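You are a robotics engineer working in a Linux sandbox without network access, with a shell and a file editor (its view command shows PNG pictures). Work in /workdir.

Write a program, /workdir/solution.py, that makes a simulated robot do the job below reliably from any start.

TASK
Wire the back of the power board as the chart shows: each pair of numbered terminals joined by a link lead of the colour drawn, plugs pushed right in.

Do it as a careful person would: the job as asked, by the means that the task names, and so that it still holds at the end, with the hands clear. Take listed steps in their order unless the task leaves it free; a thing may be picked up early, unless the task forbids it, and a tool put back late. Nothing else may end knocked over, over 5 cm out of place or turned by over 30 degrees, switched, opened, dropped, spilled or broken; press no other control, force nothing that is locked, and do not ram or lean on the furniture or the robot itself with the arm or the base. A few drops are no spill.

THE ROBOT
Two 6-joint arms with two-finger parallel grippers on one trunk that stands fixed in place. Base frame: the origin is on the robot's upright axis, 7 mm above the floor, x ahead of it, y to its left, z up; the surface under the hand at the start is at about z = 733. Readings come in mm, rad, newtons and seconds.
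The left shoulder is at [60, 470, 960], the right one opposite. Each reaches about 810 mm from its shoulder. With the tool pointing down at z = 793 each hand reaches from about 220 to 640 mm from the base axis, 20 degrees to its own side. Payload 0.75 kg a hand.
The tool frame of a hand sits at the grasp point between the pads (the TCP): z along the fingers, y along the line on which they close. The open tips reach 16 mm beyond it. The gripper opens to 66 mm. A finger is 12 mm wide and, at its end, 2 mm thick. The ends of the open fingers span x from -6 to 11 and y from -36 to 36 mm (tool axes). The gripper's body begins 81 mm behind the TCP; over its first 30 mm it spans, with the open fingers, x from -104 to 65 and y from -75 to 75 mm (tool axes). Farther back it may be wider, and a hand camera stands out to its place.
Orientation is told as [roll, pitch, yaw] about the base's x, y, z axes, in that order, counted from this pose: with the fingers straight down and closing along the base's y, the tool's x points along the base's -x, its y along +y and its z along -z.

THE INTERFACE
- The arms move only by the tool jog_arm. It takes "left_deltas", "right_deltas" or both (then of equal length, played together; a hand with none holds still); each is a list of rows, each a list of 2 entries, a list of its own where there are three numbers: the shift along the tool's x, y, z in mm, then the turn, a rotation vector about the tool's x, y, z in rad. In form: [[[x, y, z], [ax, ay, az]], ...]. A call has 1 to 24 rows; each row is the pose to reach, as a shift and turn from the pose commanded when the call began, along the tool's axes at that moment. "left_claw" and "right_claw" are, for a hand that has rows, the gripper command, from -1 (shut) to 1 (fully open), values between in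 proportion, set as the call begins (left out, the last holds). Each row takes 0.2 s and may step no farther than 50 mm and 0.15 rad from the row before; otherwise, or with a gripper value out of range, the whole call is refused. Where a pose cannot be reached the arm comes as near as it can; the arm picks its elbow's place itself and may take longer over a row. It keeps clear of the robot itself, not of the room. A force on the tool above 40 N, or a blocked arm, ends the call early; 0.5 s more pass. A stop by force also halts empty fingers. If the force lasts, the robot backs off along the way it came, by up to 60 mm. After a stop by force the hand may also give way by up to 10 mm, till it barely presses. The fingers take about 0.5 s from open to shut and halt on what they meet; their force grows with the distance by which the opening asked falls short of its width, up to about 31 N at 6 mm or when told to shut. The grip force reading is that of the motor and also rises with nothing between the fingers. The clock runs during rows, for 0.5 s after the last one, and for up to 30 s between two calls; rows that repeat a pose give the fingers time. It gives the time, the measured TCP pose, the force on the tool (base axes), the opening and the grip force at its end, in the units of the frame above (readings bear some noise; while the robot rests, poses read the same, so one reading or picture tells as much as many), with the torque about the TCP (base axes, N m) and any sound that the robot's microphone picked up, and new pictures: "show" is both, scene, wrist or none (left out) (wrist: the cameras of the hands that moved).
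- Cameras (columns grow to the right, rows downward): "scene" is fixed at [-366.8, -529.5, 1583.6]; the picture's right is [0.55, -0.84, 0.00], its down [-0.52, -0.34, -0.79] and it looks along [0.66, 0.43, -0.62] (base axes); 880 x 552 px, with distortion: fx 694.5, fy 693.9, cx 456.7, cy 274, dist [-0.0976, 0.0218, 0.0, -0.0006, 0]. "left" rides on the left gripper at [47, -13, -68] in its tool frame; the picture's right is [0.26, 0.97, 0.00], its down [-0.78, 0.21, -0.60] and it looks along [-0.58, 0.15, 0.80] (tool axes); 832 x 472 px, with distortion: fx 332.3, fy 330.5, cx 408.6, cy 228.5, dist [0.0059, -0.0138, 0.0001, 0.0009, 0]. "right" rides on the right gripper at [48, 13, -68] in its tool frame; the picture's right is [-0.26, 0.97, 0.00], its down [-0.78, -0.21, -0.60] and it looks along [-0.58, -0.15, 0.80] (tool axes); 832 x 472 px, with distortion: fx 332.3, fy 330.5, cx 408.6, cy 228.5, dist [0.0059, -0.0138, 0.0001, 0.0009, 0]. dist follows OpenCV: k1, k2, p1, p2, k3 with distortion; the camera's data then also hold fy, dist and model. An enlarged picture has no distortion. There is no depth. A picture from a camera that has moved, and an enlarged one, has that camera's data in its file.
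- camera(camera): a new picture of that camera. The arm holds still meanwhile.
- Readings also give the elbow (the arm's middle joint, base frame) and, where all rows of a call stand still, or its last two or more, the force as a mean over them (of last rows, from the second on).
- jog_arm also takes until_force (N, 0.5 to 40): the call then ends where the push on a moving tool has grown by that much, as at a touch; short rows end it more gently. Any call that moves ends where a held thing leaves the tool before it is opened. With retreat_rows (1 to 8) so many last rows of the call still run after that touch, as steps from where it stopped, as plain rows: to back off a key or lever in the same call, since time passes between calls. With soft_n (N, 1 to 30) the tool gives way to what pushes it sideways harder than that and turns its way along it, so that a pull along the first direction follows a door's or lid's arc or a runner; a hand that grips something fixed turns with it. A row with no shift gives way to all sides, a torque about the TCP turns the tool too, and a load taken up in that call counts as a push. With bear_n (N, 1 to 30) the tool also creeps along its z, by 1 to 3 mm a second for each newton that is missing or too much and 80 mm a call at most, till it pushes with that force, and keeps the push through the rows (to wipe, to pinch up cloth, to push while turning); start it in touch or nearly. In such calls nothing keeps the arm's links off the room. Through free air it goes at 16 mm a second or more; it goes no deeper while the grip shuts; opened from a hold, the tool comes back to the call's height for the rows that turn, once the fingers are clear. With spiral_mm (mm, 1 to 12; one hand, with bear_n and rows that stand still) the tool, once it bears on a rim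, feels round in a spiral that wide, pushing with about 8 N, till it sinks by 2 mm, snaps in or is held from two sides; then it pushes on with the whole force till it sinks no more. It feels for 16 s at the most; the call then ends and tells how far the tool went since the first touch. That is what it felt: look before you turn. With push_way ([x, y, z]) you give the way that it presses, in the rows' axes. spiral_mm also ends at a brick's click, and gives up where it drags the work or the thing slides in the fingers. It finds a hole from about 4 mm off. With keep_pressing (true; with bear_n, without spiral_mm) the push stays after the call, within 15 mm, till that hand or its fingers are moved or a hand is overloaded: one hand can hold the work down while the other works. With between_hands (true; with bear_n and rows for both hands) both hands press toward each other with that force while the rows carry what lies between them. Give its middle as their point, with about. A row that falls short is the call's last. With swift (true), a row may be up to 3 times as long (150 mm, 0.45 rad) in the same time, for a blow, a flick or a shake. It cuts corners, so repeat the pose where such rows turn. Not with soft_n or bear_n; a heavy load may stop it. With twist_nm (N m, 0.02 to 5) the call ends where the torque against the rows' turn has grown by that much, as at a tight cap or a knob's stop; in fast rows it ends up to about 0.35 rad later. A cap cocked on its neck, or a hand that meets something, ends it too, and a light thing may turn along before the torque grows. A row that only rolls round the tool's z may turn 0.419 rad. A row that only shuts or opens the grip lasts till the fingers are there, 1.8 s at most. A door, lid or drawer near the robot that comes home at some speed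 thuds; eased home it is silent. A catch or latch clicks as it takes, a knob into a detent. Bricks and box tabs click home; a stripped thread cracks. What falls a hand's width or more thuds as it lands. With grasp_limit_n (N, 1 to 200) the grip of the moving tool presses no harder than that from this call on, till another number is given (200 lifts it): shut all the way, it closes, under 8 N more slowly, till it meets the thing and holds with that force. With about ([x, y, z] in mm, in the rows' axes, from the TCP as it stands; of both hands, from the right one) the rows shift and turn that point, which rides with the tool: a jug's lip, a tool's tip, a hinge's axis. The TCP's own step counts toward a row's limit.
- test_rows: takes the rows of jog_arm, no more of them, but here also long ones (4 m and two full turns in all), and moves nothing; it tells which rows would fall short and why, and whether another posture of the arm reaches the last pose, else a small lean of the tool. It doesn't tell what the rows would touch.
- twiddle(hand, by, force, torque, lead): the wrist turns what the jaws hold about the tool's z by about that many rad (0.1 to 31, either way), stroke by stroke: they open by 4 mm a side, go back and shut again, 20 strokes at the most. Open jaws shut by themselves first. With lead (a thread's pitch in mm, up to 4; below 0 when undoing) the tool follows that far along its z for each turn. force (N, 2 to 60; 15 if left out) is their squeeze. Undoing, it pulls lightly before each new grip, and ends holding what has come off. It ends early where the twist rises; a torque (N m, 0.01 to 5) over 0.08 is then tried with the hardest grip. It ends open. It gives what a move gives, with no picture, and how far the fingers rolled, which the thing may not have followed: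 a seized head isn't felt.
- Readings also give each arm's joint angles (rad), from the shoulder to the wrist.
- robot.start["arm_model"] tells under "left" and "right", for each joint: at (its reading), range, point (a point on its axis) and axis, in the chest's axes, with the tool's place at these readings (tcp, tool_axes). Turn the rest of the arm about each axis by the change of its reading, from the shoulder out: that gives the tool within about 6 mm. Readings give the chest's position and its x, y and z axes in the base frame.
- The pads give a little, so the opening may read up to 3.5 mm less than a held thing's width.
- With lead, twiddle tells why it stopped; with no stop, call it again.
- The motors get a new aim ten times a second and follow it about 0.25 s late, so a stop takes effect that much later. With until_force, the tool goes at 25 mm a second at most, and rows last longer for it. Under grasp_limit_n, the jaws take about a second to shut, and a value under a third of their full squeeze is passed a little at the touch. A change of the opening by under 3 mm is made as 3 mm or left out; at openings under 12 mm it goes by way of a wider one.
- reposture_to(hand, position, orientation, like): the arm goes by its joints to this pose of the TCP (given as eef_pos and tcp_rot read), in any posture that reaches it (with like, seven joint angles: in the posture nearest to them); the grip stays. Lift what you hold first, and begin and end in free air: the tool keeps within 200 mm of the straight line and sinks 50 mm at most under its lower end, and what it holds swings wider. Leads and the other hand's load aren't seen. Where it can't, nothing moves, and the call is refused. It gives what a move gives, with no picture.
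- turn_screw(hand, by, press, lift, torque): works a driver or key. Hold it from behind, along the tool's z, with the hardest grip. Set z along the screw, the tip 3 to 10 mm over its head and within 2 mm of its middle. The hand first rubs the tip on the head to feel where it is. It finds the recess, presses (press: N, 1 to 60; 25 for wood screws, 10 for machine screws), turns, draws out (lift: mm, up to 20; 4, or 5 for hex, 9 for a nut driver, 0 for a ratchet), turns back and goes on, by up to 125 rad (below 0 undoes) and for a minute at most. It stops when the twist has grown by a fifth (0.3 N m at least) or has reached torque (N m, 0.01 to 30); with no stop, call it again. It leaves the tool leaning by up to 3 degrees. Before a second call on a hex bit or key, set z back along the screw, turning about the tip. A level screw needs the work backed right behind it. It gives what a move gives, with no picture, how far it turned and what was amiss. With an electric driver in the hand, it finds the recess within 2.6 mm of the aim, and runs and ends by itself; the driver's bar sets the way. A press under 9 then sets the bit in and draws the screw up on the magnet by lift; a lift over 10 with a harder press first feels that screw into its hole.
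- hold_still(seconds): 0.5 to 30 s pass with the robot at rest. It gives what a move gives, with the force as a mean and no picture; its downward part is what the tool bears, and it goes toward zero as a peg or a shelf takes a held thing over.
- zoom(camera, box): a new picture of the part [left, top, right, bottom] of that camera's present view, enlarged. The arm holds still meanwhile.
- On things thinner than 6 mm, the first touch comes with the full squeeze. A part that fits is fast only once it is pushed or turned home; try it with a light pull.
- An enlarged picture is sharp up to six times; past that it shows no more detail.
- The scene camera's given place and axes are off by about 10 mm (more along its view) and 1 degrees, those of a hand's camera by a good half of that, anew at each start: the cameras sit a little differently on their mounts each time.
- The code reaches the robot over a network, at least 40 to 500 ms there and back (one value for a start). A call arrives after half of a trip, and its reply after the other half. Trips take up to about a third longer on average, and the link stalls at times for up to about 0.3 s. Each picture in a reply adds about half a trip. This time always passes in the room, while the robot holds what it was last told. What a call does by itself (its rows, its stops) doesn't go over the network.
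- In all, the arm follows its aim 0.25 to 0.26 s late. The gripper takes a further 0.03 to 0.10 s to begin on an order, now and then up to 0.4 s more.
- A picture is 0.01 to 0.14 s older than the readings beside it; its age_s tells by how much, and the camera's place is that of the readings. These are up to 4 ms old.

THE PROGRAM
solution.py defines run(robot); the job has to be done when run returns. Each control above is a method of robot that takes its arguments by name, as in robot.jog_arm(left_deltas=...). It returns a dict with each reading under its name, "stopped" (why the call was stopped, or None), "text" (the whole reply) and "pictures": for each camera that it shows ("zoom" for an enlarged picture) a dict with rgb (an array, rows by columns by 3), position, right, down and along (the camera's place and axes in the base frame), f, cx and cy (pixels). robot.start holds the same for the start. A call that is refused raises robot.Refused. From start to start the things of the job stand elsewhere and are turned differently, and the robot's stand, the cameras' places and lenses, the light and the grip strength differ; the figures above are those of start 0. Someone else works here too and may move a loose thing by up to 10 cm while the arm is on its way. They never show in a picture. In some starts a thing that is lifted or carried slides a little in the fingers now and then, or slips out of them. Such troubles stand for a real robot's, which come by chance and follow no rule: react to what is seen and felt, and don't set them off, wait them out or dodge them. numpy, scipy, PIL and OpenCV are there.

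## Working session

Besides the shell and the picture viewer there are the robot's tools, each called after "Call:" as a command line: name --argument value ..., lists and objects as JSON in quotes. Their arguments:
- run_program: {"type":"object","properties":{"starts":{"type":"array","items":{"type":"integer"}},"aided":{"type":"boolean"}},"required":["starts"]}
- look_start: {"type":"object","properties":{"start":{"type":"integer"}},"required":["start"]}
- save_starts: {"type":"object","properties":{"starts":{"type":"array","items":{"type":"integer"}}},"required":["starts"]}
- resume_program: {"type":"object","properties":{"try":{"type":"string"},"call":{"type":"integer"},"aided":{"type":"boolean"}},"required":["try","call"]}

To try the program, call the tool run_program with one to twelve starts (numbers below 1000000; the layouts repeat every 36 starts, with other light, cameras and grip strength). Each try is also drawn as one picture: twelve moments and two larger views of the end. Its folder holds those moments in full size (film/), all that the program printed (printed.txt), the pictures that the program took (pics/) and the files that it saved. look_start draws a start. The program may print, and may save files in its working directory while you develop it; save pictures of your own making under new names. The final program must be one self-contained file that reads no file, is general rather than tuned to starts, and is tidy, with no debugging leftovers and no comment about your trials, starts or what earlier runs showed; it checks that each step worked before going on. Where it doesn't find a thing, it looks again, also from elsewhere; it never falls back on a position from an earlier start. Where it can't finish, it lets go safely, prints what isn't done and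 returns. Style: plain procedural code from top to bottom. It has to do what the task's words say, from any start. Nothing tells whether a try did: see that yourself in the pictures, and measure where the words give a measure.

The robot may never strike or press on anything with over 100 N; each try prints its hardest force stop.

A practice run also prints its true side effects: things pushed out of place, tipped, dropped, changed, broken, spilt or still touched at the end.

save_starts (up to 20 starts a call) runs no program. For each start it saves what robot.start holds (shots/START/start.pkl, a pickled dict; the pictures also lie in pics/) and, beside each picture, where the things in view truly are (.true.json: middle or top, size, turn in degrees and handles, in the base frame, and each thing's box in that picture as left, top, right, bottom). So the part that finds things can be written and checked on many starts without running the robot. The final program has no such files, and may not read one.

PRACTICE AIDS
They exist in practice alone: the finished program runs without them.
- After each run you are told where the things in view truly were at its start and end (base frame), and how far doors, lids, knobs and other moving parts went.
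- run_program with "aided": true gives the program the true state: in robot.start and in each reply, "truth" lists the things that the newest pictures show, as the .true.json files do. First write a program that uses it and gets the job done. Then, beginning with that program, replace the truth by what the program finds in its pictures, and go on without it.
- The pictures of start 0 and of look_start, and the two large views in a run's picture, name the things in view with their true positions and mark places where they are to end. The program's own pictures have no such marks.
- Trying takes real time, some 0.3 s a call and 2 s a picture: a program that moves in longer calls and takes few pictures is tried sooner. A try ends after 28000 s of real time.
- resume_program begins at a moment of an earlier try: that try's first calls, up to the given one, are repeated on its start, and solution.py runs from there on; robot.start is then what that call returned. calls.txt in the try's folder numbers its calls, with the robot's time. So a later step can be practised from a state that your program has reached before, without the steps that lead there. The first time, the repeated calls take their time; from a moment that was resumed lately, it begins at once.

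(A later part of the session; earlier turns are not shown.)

Call:
run_program --starts '[82,83,84,85,86,87,88,89,90,91,92,93]'

```text
start 82: the program ran to its end; ended at 1955 s after 1442 calls; force stops 1, the hardest at 40 N; side effects: none; picture: runs/057_start82/film.png
truly, at the start (base frame, mm): yellow link lead middle [619.0, 622.0, 749.0]; yellow link plug middle [543.0, 617.0, 749.0], turned 86.0 degrees; yellow link plug middle [543.0, 627.0, 749.0], turned 83.0 degrees; green link lead middle [502.0, 411.0, 758.0]; green link plug middle [414.0, 428.0, 760.0], turned 28.0 degrees; green link plug middle [405.0, 390.0, 761.0], turned 88.0 degrees; red link lead middle [436.0, 328.0, 758.0]; red link plug middle [382.0, 380.0, 760.0], turned 72.0 degrees; red link plug middle [368.0, 333.0, 760.0], turned 45.0 degrees; black link lead middle [476.0, 319.0, 758.0]; black link plug middle [385.0, 244.0, 760.0], turned 100.0 degrees; black link plug middle [387.0, 282.0, 760.0], turned 93.0 degrees; yellow link lead middle [618.0, -491.0, 746.0]; black link lead middle [520.0, -102.0, 757.0]; black link plug middle [403.0, -73.0, 760.0], turned 93.0 degrees; black link plug middle [429.0, -168.0, 760.0], turned 137.0 degrees
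truly, at the end (base frame, mm): yellow link lead middle [534.0, 94.0, 822.0]; yellow link plug middle [542.0, 100.0, 804.0], turned 175.0 degrees; yellow link plug middle [533.0, 46.0, 804.0], turned -133.0 degrees; green link lead middle [511.0, 74.0, 845.0]; green link plug middle [485.0, 201.0, 804.0], turned 61.0 degrees; green link plug middle [542.0, -45.0, 804.0], turned 120.0 degrees; red link lead middle [555.0, 175.0, 823.0]; red link plug middle [529.0, 153.0, 804.0], turned -56.0 degrees; red link plug middle [538.0, 203.0, 804.0], turned 91.0 degrees; black link lead middle [484.0, 38.0, 805.0]; black link plug middle [499.0, -11.0, 804.0], turned -122.0 degrees; black link plug middle [503.0, 45.0, 804.0], turned 61.0 degrees; yellow link lead middle [558.0, 45.0, 843.0]; yellow link plug middle [541.0, -9.0, 804.0], turned 89.0 degrees; yellow link plug middle [516.0, 99.0, 807.0], turned -117.0 degrees; black link lead middle [485.0, 60.0, 820.0]
[571] sweep [0.69 0.72]
[580] Socket 7: a plug sits awkwardly in the fingers
[645] sweep [0.85 0.53]
[657] sweep [0.9  0.43]
[669] sweep [-0.9  -0.43]
[1008] sweep [0.62 0.78]
[1421] Plugged in: 1 to 4 (red), 8 to 9 (yellow), 7 to 11 (yellow), 5 to 6 (red), 10 to 1

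start 83: the program ran to its end; ended at 2043 s after 1416 calls; force stops 0; side effects: none; picture: runs/057_start83/film.png
truly, at the start (base frame, mm): yellow link lead middle [455.0, 575.0, 743.0]; yellow link plug middle [383.0, 545.0, 746.0], turned 118.0 degrees; yellow link plug middle [398.0, 517.0, 746.0], turned 118.0 degrees; green link lead middle [442.0, 355.0, 756.0]; green link plug middle [345.0, 374.0, 758.0], turned 93.0 degrees; green link plug middle [326.0, 355.0, 758.0], turned 104.0 degrees; red link lead middle [410.0, 278.0, 755.0]; red link plug middle [365.0, 329.0, 758.0], turned 48.0 degrees; red link plug middle [345.0, 303.0, 758.0], turned 29.0 degrees; black link lead middle [427.0, 262.0, 756.0]; black link plug middle [309.0, 235.0, 758.0], turned 133.0 degrees; black link plug middle [333.0, 219.0, 758.0], turned 90.0 degrees; yellow link lead middle [709.0, -346.0, 743.0]; black link lead middle [479.0, -218.0, 755.0]; black link plug middle [366.0, -158.0, 758.0], turned 49.0 degrees; black link plug middle [395.0, -245.0, 758.0], turned 51.0 degrees
truly, at the end (base frame, mm): yellow link lead middle [480.0, 23.0, 867.0]; yellow link plug middle [480.0, -19.0, 802.0], turned -118.0 degrees; yellow link plug middle [490.0, 35.0, 802.0], turned 34.0 degrees; green link lead middle [446.0, 19.0, 816.0]; green link plug middle [491.0, -111.0, 802.0], turned 52.0 degrees; green link plug middle [431.0, 138.0, 803.0], turned 61.0 degrees; red link lead middle [507.0, 111.0, 826.0]; red link plug middle [475.0, 89.0, 802.0], turned -113.0 degrees; red link plug middle [485.0, 141.0, 803.0], turned 101.0 degrees; black link lead middle [439.0, 30.0, 810.0]; black link plug middle [448.0, -113.0, 802.0], turned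 52.0 degrees; black link plug middle [457.0, 139.0, 802.0], turned 105.0 degrees; yellow link lead middle [484.0, -14.0, 821.0]; yellow link plug middle [462.0, 34.0, 802.0], turned 45.0 degrees; yellow link plug middle [489.0, -75.0, 802.0], turned 143.0 degrees; black link lead middle [434.0, -62.0, 803.0]
[416] Socket 11: the right hand lost its plug
[1128] sweep [ 0.1 -1. ]
[1143] sweep [-0.42  0.91]
[1277] sweep [-0.03  1.  ]
[1289] sweep [-0.02 -1.  ]
[1305] sweep [ 0.18 -0.98]
[1346] rake [-0.27  0.96]
[1395] Plugged in: 1 to 4 (red), 8 to 9 (yellow), 7 to 11 (yellow), 5 to 6 (red), 10 to 1

start 84: the program ran to its end; ended at 1771 s after 1303 calls; force stops 0; side effects: none; picture: runs/057_start84/film.png
truly, at the start (base frame, mm): yellow link lead middle [353.0, 694.0, 734.0]; yellow link plug middle [271.0, 676.0, 737.0], turned 133.0 degrees; yellow link plug middle [325.0, 608.0, 737.0], turned 147.0 degrees; green link lead middle [365.0, 385.0, 748.0]; green link plug middle [305.0, 446.0, 749.0], turned 27.0 degrees; green link plug middle [250.0, 441.0, 749.0], turned 80.0 degrees; red link lead middle [327.0, 370.0, 746.0]; red link plug middle [237.0, 418.0, 749.0], turned 61.0 degrees; red link plug middle [300.0, 347.0, 749.0], turned 62.0 degrees; black link lead middle [349.0, 292.0, 746.0]; black link plug middle [239.0, 333.0, 749.0], turned 29.0 degrees; black link plug middle [277.0, 280.0, 749.0], turned 22.0 degrees; yellow link lead middle [415.0, -490.0, 734.0]; yellow link plug middle [333.0, -466.0, 737.0], turned 99.0 degrees; yellow link plug middle [350.0, -515.0, 737.0], turned 60.0 degrees; black link lead middle [419.0, -173.0, 746.0]
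truly, at the end (base frame, mm): yellow link lead middle [453.0, 56.0, 838.0]; yellow link plug middle [418.0, 98.0, 794.0], turned 49.0 degrees; yellow link plug middle [410.0, 42.0, 794.0], turned 92.0 degrees; green link lead middle [388.0, 72.0, 825.0]; green link plug middle [422.0, -50.0, 794.0], turned 43.0 degrees; green link plug middle [357.0, 199.0, 794.0], turned 41.0 degrees; red link lead middle [437.0, 175.0, 822.0]; red link plug middle [403.0, 151.0, 794.0], turned -88.0 degrees; red link plug middle [411.0, 203.0, 794.0], turned 80.0 degrees; black link lead middle [372.0, 83.0, 819.0]; black link plug middle [380.0, -53.0, 794.0], turned -101.0 degrees; black link plug middle [384.0, 201.0, 794.0], turned 9.0 degrees; yellow link lead middle [434.0, 47.0, 843.0]; yellow link plug middle [420.0, -13.0, 794.0], turned 120.0 degrees; yellow link plug middle [391.0, 96.0, 794.0], turned -93.0 degrees; black link lead middle [352.0, 14.0, 802.0]
[967] Socket 13: a plug sits awkwardly in the fingers
[1088] sweep [-0.52  0.86]
[1100] sweep [-0.57  0.82]
[1115] sweep [ 0.61 -0.79]
[1209] sweep [0.17 0.99]
[1221] sweep [0.17 0.99]
[1281] Plugged in: 1 to 4 (red), 8 to 9 (yellow), 7 to 11 (yellow), 5 to 6 (red), 10 to 1

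start 85: the program ran to its end; ended at 2288 s after 1332 calls; force stops 0; side effects: none; picture: runs/057_start85/film.png
truly, at the start (base frame, mm): yellow link lead middle [719.0, 560.0, 746.0]; yellow link plug middle [660.0, 602.0, 749.0], turned 87.0 degrees; yellow link plug middle [634.0, 568.0, 749.0], turned 71.0 degrees; green link lead middle [476.0, 340.0, 758.0]; green link plug middle [388.0, 353.0, 761.0], turned 126.0 degrees; green link plug middle [379.0, 376.0, 760.0], turned 111.0 degrees; red link lead middle [425.0, 302.0, 758.0]; red link plug middle [337.0, 338.0, 761.0], turned 70.0 degrees; red link plug middle [385.0, 267.0, 761.0], turned 84.0 degrees; black link lead middle [461.0, 242.0, 758.0]; black link plug middle [346.0, 254.0, 761.0], turned 92.0 degrees; black link plug middle [346.0, 224.0, 761.0], turned 92.0 degrees; yellow link lead middle [643.0, -473.0, 746.0]; yellow link plug middle [565.0, -469.0, 749.0], turned 98.0 degrees; yellow link plug middle [569.0, -500.0, 749.0], turned 98.0 degrees; black link lead middle [462.0, -205.0, 759.0]
truly, at the end (base frame, mm): yellow link lead middle [492.0, 20.0, 872.0]; yellow link plug middle [488.0, -13.0, 804.0], turned -102.0 degrees; yellow link plug middle [498.0, 40.0, 804.0], turned 60.0 degrees; green link lead middle [454.0, 30.0, 817.0]; green link plug middle [442.0, 142.0, 804.0], turned 47.0 degrees; green link plug middle [496.0, -103.0, 804.0], turned -161.0 degrees; red link lead middle [519.0, 111.0, 855.0]; red link plug middle [495.0, 143.0, 804.0], turned 103.0 degrees; red link plug middle [485.0, 93.0, 804.0], turned 63.0 degrees; black link lead middle [451.0, 44.0, 825.0]; black link plug middle [468.0, 142.0, 804.0], turned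 10.0 degrees; black link plug middle [455.0, -105.0, 804.0], turned 141.0 degrees; yellow link lead middle [492.0, -10.0, 822.0]; yellow link plug middle [471.0, 39.0, 804.0], turned 45.0 degrees; yellow link plug middle [495.0, -68.0, 804.0], turned 97.0 degrees; black link lead middle [440.0, -60.0, 808.0]
[1030] Socket 13: a plug would not stay upright
[1088] sweep [-0.78  0.63]
[1311] Plugged in: 1 to 4 (red), 8 to 9 (yellow), 7 to 11 (yellow), 5 to 6 (red), 10 to 1

start 86: the program ran to its end; ended at 2293 s after 1397 calls; force stops 0; side effects: none; picture: runs/057_start86/film.png
truly, at the start (base frame, mm): yellow link lead middle [705.0, 356.0, 733.0]; yellow link plug middle [638.0, 393.0, 736.0], turned 65.0 degrees; yellow link plug middle [625.0, 364.0, 736.0], turned 65.0 degrees; green link lead middle [529.0, 215.0, 744.0]; green link plug middle [437.0, 285.0, 748.0], turned 44.0 degrees; green link plug middle [425.0, 239.0, 747.0], turned 99.0 degrees; red link lead middle [464.0, 188.0, 745.0]; red link plug middle [395.0, 209.0, 748.0], turned 86.0 degrees; red link plug middle [392.0, 178.0, 748.0], turned 86.0 degrees; black link lead middle [503.0, 134.0, 744.0]; black link plug middle [389.0, 140.0, 748.0], turned 88.0 degrees; black link plug middle [387.0, 109.0, 748.0], turned 88.0 degrees; yellow link lead middle [523.0, -602.0, 733.0]; yellow link plug middle [450.0, -633.0, 736.0], turned 124.0 degrees; yellow link plug middle [468.0, -659.0, 736.0], turned 124.0 degrees; black link lead middle [452.0, -362.0, 746.0]
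truly, at the end (base frame, mm): yellow link lead middle [539.0, -153.0, 820.0]; yellow link plug middle [497.0, -96.0, 793.0], turned 41.0 degrees; yellow link plug middle [511.0, -210.0, 793.0], turned 113.0 degrees; green link lead middle [481.0, -109.0, 811.0]; green link plug middle [508.0, -247.0, 793.0], turned -127.0 degrees; green link plug middle [478.0, 13.0, 793.0], turned 152.0 degrees; red link lead middle [546.0, -32.0, 841.0]; red link plug middle [517.0, -42.0, 793.0], turned -71.0 degrees; red link plug middle [533.0, 9.0, 793.0], turned 81.0 degrees; black link lead middle [465.0, -103.0, 812.0]; black link plug middle [465.0, -244.0, 793.0], turned -36.0 degrees; black link plug middle [505.0, 11.0, 793.0], turned -173.0 degrees; yellow link lead middle [543.0, -125.0, 811.0]; yellow link plug middle [509.0, -152.0, 793.0], turned 97.0 degrees; yellow link plug middle [525.0, -98.0, 793.0], turned -59.0 degrees; black link lead middle [449.0, -198.0, 791.0]
[205] Socket 4: a plug sits awkwardly in the fingers
[1068] Socket 13: a plug sits awkwardly in the fingers
[1346] Socket 7 is empty again
[1346] revisit 7
[1374] Plugged in: 1 to 4 (red), 8 to 9 (yellow), 7 to 11 (yellow), 5 to 6 (red), 10 to 1

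start 87: the program ran to its end; ended at 2522 s after 1397 calls; force stops 0; side effects: none; picture: runs/057_start87/film.png
truly, at the start (base frame, mm): yellow link lead middle [693.0, 471.0, 745.0]; yellow link plug middle [617.0, 446.0, 747.0], turned 120.0 degrees; yellow link plug middle [633.0, 418.0, 747.0], turned 120.0 degrees; green link lead middle [487.0, 312.0, 756.0]; green link plug middle [372.0, 349.0, 759.0], turned 90.0 degrees; green link plug middle [383.0, 303.0, 759.0], turned 110.0 degrees; red link lead middle [427.0, 264.0, 756.0]; red link plug middle [361.0, 263.0, 759.0], turned 105.0 degrees; red link plug middle [353.0, 250.0, 759.0], turned 92.0 degrees; black link lead middle [455.0, 229.0, 757.0]; black link plug middle [343.0, 195.0, 759.0], turned 110.0 degrees; black link plug middle [355.0, 181.0, 759.0], turned 95.0 degrees; yellow link lead middle [543.0, -520.0, 745.0]; yellow link plug middle [453.0, -527.0, 747.0], turned 98.0 degrees; yellow link plug middle [485.0, -552.0, 747.0], turned 96.0 degrees; black link lead middle [501.0, -229.0, 756.0]
truly, at the end (base frame, mm): yellow link lead middle [503.0, -65.0, 873.0]; yellow link plug middle [506.0, -119.0, 804.0], turned -154.0 degrees; yellow link plug middle [482.0, -9.0, 804.0], turned -49.0 degrees; green link lead middle [476.0, -19.0, 829.0]; green link plug middle [452.0, 96.0, 804.0], turned 64.0 degrees; green link plug middle [506.0, -156.0, 804.0], turned 66.0 degrees; red link lead middle [531.0, 66.0, 857.0]; red link plug middle [506.0, 98.0, 804.0], turned 81.0 degrees; red link plug middle [496.0, 46.0, 804.0], turned 59.0 degrees; black link lead middle [455.0, -11.0, 818.0]; black link plug middle [463.0, -157.0, 804.0], turned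 7.0 degrees; black link plug middle [479.0, 97.0, 804.0], turned 82.0 degrees; yellow link lead middle [493.0, -25.0, 819.0]; yellow link plug middle [498.0, -63.0, 804.0], turned 92.0 degrees; yellow link plug middle [509.0, -8.0, 804.0], turned -138.0 degrees; black link lead middle [449.0, -117.0, 802.0]
[352] Socket 8: a plug sits awkwardly in the fingers
[596] sweep [-0.82  0.57]
[608] sweep [-0.86  0.52]
[696] sweep [-0.42  0.91]
[1195] sweep [-0.09  1.  ]
[1207] sweep [-0.87  0.49]
[1319] sweep [ 0.09 -1.  ]
[1376] Plugged in: 1 to 4 (red), 8 to 9 (yellow), 7 to 11 (yellow), 5 to 6 (red), 10 to 1

start 88: the program ran to its end; ended at 1805 s after 1280 calls; force stops 0; side effects: none; picture: runs/057_start88/film.png
truly, at the start (base frame, mm): yellow link lead middle [720.0, 620.0, 737.0]; yellow link plug middle [659.0, 656.0, 739.0], turned 88.0 degrees; yellow link plug middle [637.0, 583.0, 739.0], turned 125.0 degrees; green link lead middle [492.0, 372.0, 748.0]; green link plug middle [402.0, 359.0, 751.0], turned 141.0 degrees; green link plug middle [391.0, 374.0, 751.0], turned 137.0 degrees; red link lead middle [422.0, 276.0, 750.0]; red link plug middle [392.0, 325.0, 751.0], turned 62.0 degrees; red link plug middle [356.0, 323.0, 751.0], turned 49.0 degrees; black link lead middle [466.0, 276.0, 748.0]; black link plug middle [364.0, 252.0, 751.0], turned 88.0 degrees; black link plug middle [365.0, 222.0, 751.0], turned 99.0 degrees; yellow link lead middle [673.0, -530.0, 737.0]; yellow link plug middle [609.0, -485.0, 739.0], turned 67.0 degrees; yellow link plug middle [596.0, -514.0, 739.0], turned 66.0 degrees; black link lead middle [503.0, -225.0, 748.0]
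truly, at the end (base frame, mm): yellow link lead middle [524.0, 21.0, 849.0]; yellow link plug middle [505.0, -14.0, 794.0], turned -107.0 degrees; yellow link plug middle [515.0, 39.0, 794.0], turned 38.0 degrees; green link lead middle [468.0, 25.0, 806.0]; green link plug middle [460.0, 140.0, 794.0], turned 62.0 degrees; green link plug middle [513.0, -104.0, 794.0], turned -96.0 degrees; red link lead middle [518.0, 115.0, 858.0]; red link plug middle [502.0, 92.0, 794.0], turned -122.0 degrees; red link plug middle [512.0, 142.0, 794.0], turned 54.0 degrees; black link lead middle [463.0, 43.0, 812.0]; black link plug middle [472.0, -105.0, 794.0], turned -20.0 degrees; black link plug middle [486.0, 141.0, 794.0], turned 11.0 degrees; yellow link lead middle [526.0, -12.0, 850.0]; yellow link plug middle [512.0, -68.0, 794.0], turned 112.0 degrees; yellow link plug middle [489.0, 39.0, 794.0], turned -34.0 degrees; black link lead middle [462.0, -53.0, 797.0]
[1210] rake [-0.  1.]
[1259] Plugged in: 1 to 4 (red), 8 to 9 (yellow), 7 to 11 (yellow), 5 to 6 (red), 10 to 1

start 89: the program ran to its end; ended at 1836 s after 1340 calls; force stops 0; side effects: none; picture: runs/057_start89/film.png
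truly, at the start (base frame, mm): yellow link lead middle [705.0, 343.0, 751.0]; yellow link plug middle [645.0, 395.0, 753.0], turned 61.0 degrees; yellow link plug middle [629.0, 367.0, 753.0], turned 61.0 degrees; green link lead middle [465.0, 280.0, 761.0]; green link plug middle [347.0, 249.0, 765.0], turned 140.0 degrees; green link plug middle [377.0, 246.0, 765.0], turned 83.0 degrees; red link lead middle [455.0, 197.0, 762.0]; red link plug middle [412.0, 200.0, 765.0], turned 142.0 degrees; red link plug middle [374.0, 179.0, 765.0], turned 88.0 degrees; black link lead middle [494.0, 114.0, 762.0]; black link plug middle [416.0, 134.0, 765.0], turned 143.0 degrees; black link plug middle [384.0, 126.0, 765.0], turned 32.0 degrees; yellow link lead middle [574.0, -653.0, 751.0]; yellow link plug middle [531.0, -570.0, 753.0], turned 36.0 degrees; yellow link plug middle [492.0, -700.0, 753.0], turned 119.0 degrees; black link lead middle [491.0, -322.0, 762.0]
truly, at the end (base frame, mm): yellow link lead middle [508.0, -130.0, 850.0]; yellow link plug middle [478.0, -86.0, 809.0], turned 51.0 degrees; yellow link plug middle [492.0, -197.0, 809.0], turned 130.0 degrees; green link lead middle [462.0, -96.0, 832.0]; green link plug middle [490.0, -233.0, 809.0], turned -48.0 degrees; green link plug middle [458.0, 20.0, 809.0], turned 148.0 degrees; red link lead middle [523.0, -28.0, 867.0]; red link plug middle [511.0, 16.0, 809.0], turned 45.0 degrees; red link plug middle [497.0, -34.0, 809.0], turned 63.0 degrees; black link lead middle [459.0, -78.0, 836.0]; black link plug middle [484.0, 18.0, 809.0], turned -176.0 degrees; black link plug middle [448.0, -230.0, 809.0], turned 179.0 degrees; yellow link lead middle [520.0, -114.0, 823.0]; yellow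 link plug middle [490.0, -141.0, 809.0], turned 104.0 degrees; yellow link plug middle [505.0, -88.0, 809.0], turned -76.0 degrees; black link lead middle [513.0, -199.0, 837.0]
[1078] Socket 2: the right hand lost its plug
[1158] sweep [-0.72 -0.69]
[1317] Plugged in: 1 to 4 (red), 8 to 9 (yellow), 7 to 11 (yellow), 5 to 6 (red), 10 to 1

start 90: the program ran to its end; ended at 3525 s after 2201 calls; force stops 0; side effects: pw black1 b is still touched; pw black1 lead is still touched; picture: runs/057_start90/film.png
truly, at the start (base frame, mm): yellow link lead middle [697.0, 502.0, 734.0]; yellow link plug middle [627.0, 467.0, 736.0], turned 128.0 degrees; yellow link plug middle [646.0, 442.0, 736.0], turned 128.0 degrees; green link lead middle [474.0, 284.0, 745.0]; green link plug middle [359.0, 299.0, 748.0], turned 90.0 degrees; green link plug middle [360.0, 269.0, 748.0], turned 90.0 degrees; red link lead middle [465.0, 255.0, 747.0]; red link plug middle [392.0, 251.0, 748.0], turned 103.0 degrees; red link plug middle [416.0, 198.0, 748.0], turned 133.0 degrees; black link lead middle [452.0, 175.0, 745.0]; black link plug middle [378.0, 178.0, 748.0], turned 78.0 degrees; black link plug middle [342.0, 89.0, 748.0], turned 140.0 degrees; yellow link lead middle [616.0, -622.0, 734.0]; yellow link plug middle [558.0, -551.0, 736.0], turned 47.0 degrees; yellow link plug middle [544.0, -623.0, 736.0], turned 51.0 degrees; black link lead middle [475.0, -274.0, 745.0]
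truly, at the end (base frame, mm): yellow link lead middle [480.0, -97.0, 867.0]; yellow link plug middle [504.0, -151.0, 797.0], turned -152.0 degrees; yellow link plug middle [479.0, -46.0, 796.0], turned -37.0 degrees; green link lead middle [467.0, -78.0, 800.0]; green link plug middle [460.0, -167.0, 790.0], turned -66.0 degrees; green link plug middle [450.0, 55.0, 794.0], turned 140.0 degrees; red link lead middle [520.0, 25.0, 820.0]; red link plug middle [492.0, 7.0, 797.0], turned -55.0 degrees; red link plug middle [502.0, 57.0, 799.0], turned 108.0 degrees; black link lead middle [452.0, -94.0, 815.0]; black link plug middle [476.0, 56.0, 797.0], turned 34.0 degrees; black link plug middle [455.0, -190.0, 808.0], turned -81.0 degrees; yellow link lead middle [507.0, -58.0, 864.0]; yellow link plug middle [496.0, -97.0, 797.0], turned 111.0 degrees; yellow link plug middle [505.0, -45.0, 798.0], turned -77.0 degrees; black link lead middle [446.0, -129.0, 793.0]
nnot be taken
[1159] tow
[1168] Socket 13: a green plug lies where it cannot be taken
[1214] Socket 13: a plug was not where it had been seen
[1244] Socket 13: a plug was not where it had been seen
[1284] Socket 13: a plug was not where it had been seen
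[1329] Socket 13: a plug was not where it had been seen
[1378] sweep [0.91 0.42]
[1611] Socket 14: the pin did not go in
[1756] Socket 14: the pin did not go in
[1910] Socket 14: the pin did not go in
[1961] tow
[2125] Socket 14: a plug would not stay upright
Traceback (most recent call last):
  File "solution.py", line 2099, in run
    _run(Spy(robot))
    ~~~~^^^^^^^^^^^^
  File "solution.py", line 1914, in run
    wire(leads[-1])
    ~~~~^^^^^^^^^^^
  File "solution.py", line 2011, in g
    r=f(*a,**k)
  File "solution.py", line 1882, in wire
    fit_plug(lead, number)
    ~~~~~~~~^^^^^^^^^^^^^^
  File "solution.py", line 2011, in g
    r=f(*a,**k)
  File "solution.py", line 1840, in fit_plug
    seat(hand, number, *insert(hand, held, number, 18 if trailing else 50))
                        ~~~~~~^^^^^^^^^^^^^^^^^^^^^^^^^^^^^^^^^^^^^^^^^^^^
  File "solution.py", line 2011, in g
    r=f(*a,**k)
  File "solution.py", line 1482, in insert
    landed = feel_in(hand, tip, R, ring)
  File "solution.py", line 2011, in g
    r=f(*a,**k)
  File "solution.py", line 1428, in feel_in
    landed = go(aim - 3.5 * UP, step=2, push=-1.5 * UP)
  File "solution.py", line 1419, in go
    return steer(hand, tip, R, ring + to, **options) - ring
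           ~~~~~^^^^^^^^^^^^^^^^^^^^^^^^^^^^^^^^^^^^
  File "solution.py", line 1398, in steer
    move(hand, place - R @ tip, R, **options)
    ~~~~^^^^^^^^^^^^^^^^^^^^^^^^^^^^^^^^^^^^^
  File "solution.py", line 273, in move
    follow(hand, straight_path(hand, pose(hand), (p, R), step, turn) or [None], **options)
    ~~~~~~^^^^^^^^^^^^^^^^^^^^^^^^^^^^^^^^^^^^^^^^^^^^^^^^^^^^^^^^^^^^^^^^^^^^^^^^^^^^^^^^
  File "solution.py", line 2011, in g
    r=f(*a,**k)
  File "solution.py", line 226, in follow
    jog(hand, [(R.T @ (a - p), to_rotvec(R.T @ A)) for a, A in poses[first + 1:first + 25]], **options)
    ~~~^^^^^^^^^^^^^^^^^^^^^^^^^^^^^^^^^^^^^^^^^^^^^^^^^^^^^^^^^^^^^^^^^^^^^^^^^^^^^^^^^^^^^^^^^^^^^^^^
  File "solution.py", line 185, in jog
    W.reading = W.robot.jog_arm(**options)
                ~~~~~~~~~~~~~~~^^^^^^^^^^^
  File "solution.py", line 1935, in f
    if DBG.n>2200: raise TimeoutError('call cap')
                   ^^^^^^^^^^^^^^^^^^^^^^^^^^^^^^
TimeoutError: call cap

start 91: the program ran to its end; ended at 2051 s after 1474 calls; force stops 1, the hardest at 40 N; side effects: none; picture: runs/057_start91/film.png
truly, at the start (base frame, mm): yellow link lead middle [646.0, 578.0, 748.0]; yellow link plug middle [573.0, 548.0, 751.0], turned 124.0 degrees; yellow link plug middle [591.0, 521.0, 751.0], turned 124.0 degrees; green link lead middle [516.0, 295.0, 760.0]; green link plug middle [432.0, 331.0, 762.0], turned 64.0 degrees; green link plug middle [393.0, 323.0, 762.0], turned 94.0 degrees; red link lead middle [464.0, 278.0, 759.0]; red link plug middle [379.0, 302.0, 762.0], turned 84.0 degrees; red link plug middle [424.0, 270.0, 762.0], turned 46.0 degrees; black link lead middle [462.0, 195.0, 759.0]; black link plug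 middle [353.0, 245.0, 762.0], turned 45.0 degrees; black link plug middle [358.0, 189.0, 762.0], turned 90.0 degrees; yellow link lead middle [440.0, -527.0, 748.0]; yellow link plug middle [397.0, -471.0, 751.0], turned 60.0 degrees; yellow link plug middle [346.0, -540.0, 751.0], turned 105.0 degrees; black link lead middle [433.0, -237.0, 762.0]
truly, at the end (base frame, mm): yellow link lead middle [518.0, -50.0, 849.0]; yellow link plug middle [480.0, 11.0, 806.0], turned 21.0 degrees; yellow link plug middle [493.0, -98.0, 806.0], turned 39.0 degrees; green link lead middle [468.0, 3.0, 825.0]; green link plug middle [491.0, -134.0, 806.0], turned 29.0 degrees; green link plug middle [460.0, 115.0, 806.0], turned 58.0 degrees; red link lead middle [521.0, 83.0, 872.0]; red link plug middle [513.0, 112.0, 806.0], turned 69.0 degrees; red link plug middle [498.0, 62.0, 806.0], turned 83.0 degrees; black link lead middle [456.0, 17.0, 824.0]; black link plug middle [487.0, 114.0, 806.0], turned 164.0 degrees; black link plug middle [449.0, -131.0, 806.0], turned -115.0 degrees; yellow link lead middle [494.0, -33.0, 822.0]; yellow link plug middle [506.0, 9.0, 806.0], turned -57.0 degrees; yellow link plug middle [491.0, -43.0, 806.0], turned 125.0 degrees; black link lead middle [435.0, -66.0, 802.0]
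[362] sweep [ 0.41 -0.91]
[374] sweep [ 0.47 -0.88]
[924] sweep [1. 0.]
[936] sweep [1. 0.]
[948] sweep [-1.  -0.1]
[988] rake [-0.07 -1.  ]
[1265] sweep [-0.05 -1.  ]
[1277] sweep [-0.04 -1.  ]
[1289] sweep [0.06 1.  ]
[1453] Plugged in: 1 to 4 (red), 8 to 9 (yellow), 7 to 11 (yellow), 5 to 6 (red), 10 to 1

start 92: the program ran to its end; ended at 2005 s after 1377 calls; force stops 0; side effects: none; picture: runs/057_start92/film.png
truly, at the start (base frame, mm): yellow link lead middle [676.0, 336.0, 734.0]; yellow link plug middle [609.0, 375.0, 737.0], turned 67.0 degrees; yellow link plug middle [601.0, 324.0, 737.0], turned 118.0 degrees; green link lead middle [432.0, 224.0, 745.0]; green link plug middle [311.0, 251.0, 748.0], turned 89.0 degrees; green link plug middle [340.0, 215.0, 748.0], turned 76.0 degrees; red link lead middle [343.0, 143.0, 748.0]; red link plug middle [334.0, 193.0, 748.0], turned 43.0 degrees; red link plug middle [295.0, 215.0, 748.0], turned 29.0 degrees; black link lead middle [416.0, 115.0, 745.0]; black link plug middle [305.0, 121.0, 748.0], turned 89.0 degrees; black link plug middle [303.0, 92.0, 748.0], turned 87.0 degrees; yellow link lead middle [605.0, -683.0, 734.0]; yellow link plug middle [553.0, -625.0, 737.0], turned 53.0 degrees; yellow link plug middle [534.0, -650.0, 737.0], turned 53.0 degrees; black link lead middle [405.0, -369.0, 745.0]
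truly, at the end (base frame, mm): yellow link lead middle [422.0, -171.0, 818.0]; yellow link plug middle [427.0, -205.0, 791.0], turned 8.0 degrees; yellow link plug middle [412.0, -98.0, 791.0], turned -160.0 degrees; green link lead middle [388.0, -120.0, 798.0]; green link plug middle [426.0, -240.0, 791.0], turned -42.0 degrees; green link plug middle [390.0, 4.0, 791.0], turned 153.0 degrees; red link lead middle [443.0, -23.0, 854.0]; red link plug middle [429.0, -47.0, 791.0], turned -56.0 degrees; red link plug middle [442.0, 2.0, 791.0], turned 30.0 degrees; black link lead middle [394.0, -107.0, 809.0]; black link plug middle [385.0, -238.0, 791.0], turned -77.0 degrees; black link plug middle [416.0, 3.0, 791.0], turned 152.0 degrees; yellow link lead middle [430.0, -134.0, 807.0]; yellow link plug middle [438.0, -99.0, 791.0], turned -28.0 degrees; yellow link plug middle [424.0, -151.0, 791.0], turned 98.0 degrees; black link lead middle [375.0, -213.0, 798.0]
[215] Socket 4: a plug sits awkwardly in the fingers
[417] sweep [ 0.38 -0.93]
[539] sweep [-0.16 -0.99]
[1190] sweep [ 0.14 -0.99]
[1202] sweep [-0.32 -0.95]
[1214] sweep [0.65 0.76]
[1295] sweep [ 0.38 -0.93]
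[1354] Plugged in: 1 to 4 (red), 8 to 9 (yellow), 7 to 11 (yellow), 5 to 6 (red), 10 to 1

start 93: the program ran to its end; ended at 1996 s after 1302 calls; force stops 0; side effects: none; picture: runs/057_start93/film.png
truly, at the start (base frame, mm): yellow link lead middle [629.0, 438.0, 741.0]; yellow link plug middle [573.0, 494.0, 744.0], turned 87.0 degrees; yellow link plug middle [544.0, 438.0, 744.0], turned 66.0 degrees; green link lead middle [454.0, 239.0, 754.0]; green link plug middle [426.0, 279.0, 756.0], turned 135.0 degrees; green link plug middle [332.0, 271.0, 756.0], turned 112.0 degrees; red link lead middle [418.0, 201.0, 753.0]; red link plug middle [351.0, 229.0, 756.0], turned 81.0 degrees; red link plug middle [346.0, 198.0, 756.0], turned 81.0 degrees; black link lead middle [461.0, 125.0, 754.0]; black link plug middle [383.0, 156.0, 757.0], turned 129.0 degrees; black link plug middle [334.0, 130.0, 756.0], turned 80.0 degrees; yellow link lead middle [600.0, -639.0, 741.0]; yellow link plug middle [519.0, -645.0, 744.0], turned 112.0 degrees; yellow link plug middle [531.0, -675.0, 744.0], turned 112.0 degrees; black link lead middle [367.0, -344.0, 753.0]
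truly, at the end (base frame, mm): yellow link lead middle [459.0, -151.0, 831.0]; yellow link plug middle [426.0, -86.0, 802.0], turned 0.0 degrees; yellow link plug middle [429.0, -201.0, 802.0], turned 32.0 degrees; green link lead middle [401.0, -91.0, 817.0]; green link plug middle [416.0, 25.0, 802.0], turned 155.0 degrees; green link plug middle [423.0, -238.0, 802.0], turned 128.0 degrees; red link lead middle [487.0, -22.0, 848.0]; red link plug middle [450.0, -34.0, 802.0], turned -126.0 degrees; red link plug middle [471.0, 16.0, 802.0], turned 70.0 degrees; black link lead middle [443.0, -110.0, 850.0]; black link plug middle [380.0, -231.0, 802.0], turned -115.0 degrees; black link plug middle [443.0, 20.0, 802.0], turned -99.0 degrees; yellow link lead middle [460.0, -106.0, 820.0]; yellow link plug middle [432.0, -143.0, 802.0], turned 105.0 degrees; yellow link plug middle [453.0, -91.0, 802.0], turned -87.0 degrees; black link lead middle [386.0, -160.0, 811.0]
[806] sweep [-0.94  0.33]
[1279] Plugged in: 1 to 4 (red), 8 to 9 (yellow), 7 to 11 (yellow), 5 to 6 (red), 10 to 1
```

```bash
cd /workdir && ls && wc -l src/* && cat sl.sh && ls runs | tail -30
```

```text
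build.py
dev
dm.py
ed.py
endpics.py
hd.py
hov.py
ld.py
lg.py
lint.py
ml.py
mm.py
montage.py
mp.py
pics
pm.py
pz.py
runs
shots
sl.sh
solution.py
src
st.py
st2.py
start0
t1.py
t10.py
t11.py
t12.py
t13.py
t2.py
t20.py
t21.py
t22.py
t23.py
t24.py
t25.py
t26.py
t27.py
t28.py
t29.py
t3.py
t30.py
t31.py
t32.py
t33.py
t34.py
t35.py
t36.py
t4.py
t40.py
t41.py
t42.py
t43.py
t44.py
t45.py
t46.py
t47.py
t48.py
t5.py
t50.py
t51.py
t52.py
t53.py
t54.py
t55.py
t56.py
t57.py
t58.py
t59.py
t6.py
t60.py
t61.py
t62.py
t63.py
t64.py
t65.py
t66.py
t67.py
t68.py
t69.py
t7.py
t70.py
t71.py
t72.py
t73.py
t74.py
t75.py
t76.py
t8.py
t9.py
tmp
   59 src/a_head.py
   88 src/b_kin.py
  172 src/c_motion.py
  296 src/d_board.py
  321 src/e_plugs.py
   82 src/f_room.py
  285 src/g_pick.py
  354 src/h_fit.py
   80 src/i_chart.py
  189 src/j_job.py
 1926 total
#!/bin/bash
# sl.sh run start lo hi
awk -F'[][]' -v a=$3 -v b=$4 '$2>=a && $2<=b' runs/$1_start$2/say.txt | grep -v "   plan" | sed -E 's/ +/ /g; s/([0-9]\.[0-9])[0-9]+/\1/g; s/push None //' | cut -c1-170
053_start8
054_start69
054_start70
054_start71
054_start72
054_start74
054_start75
054_start76
054_start77
054_start78
054_start79
054_start80
054_start81
055_start7
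055_start79
056_start43
056_start7
056_start79
057_start82
057_start83
057_start84
057_start85
057_start86
057_start87
057_start88
057_start89
057_start90
057_start91
057_start92
057_start93
```

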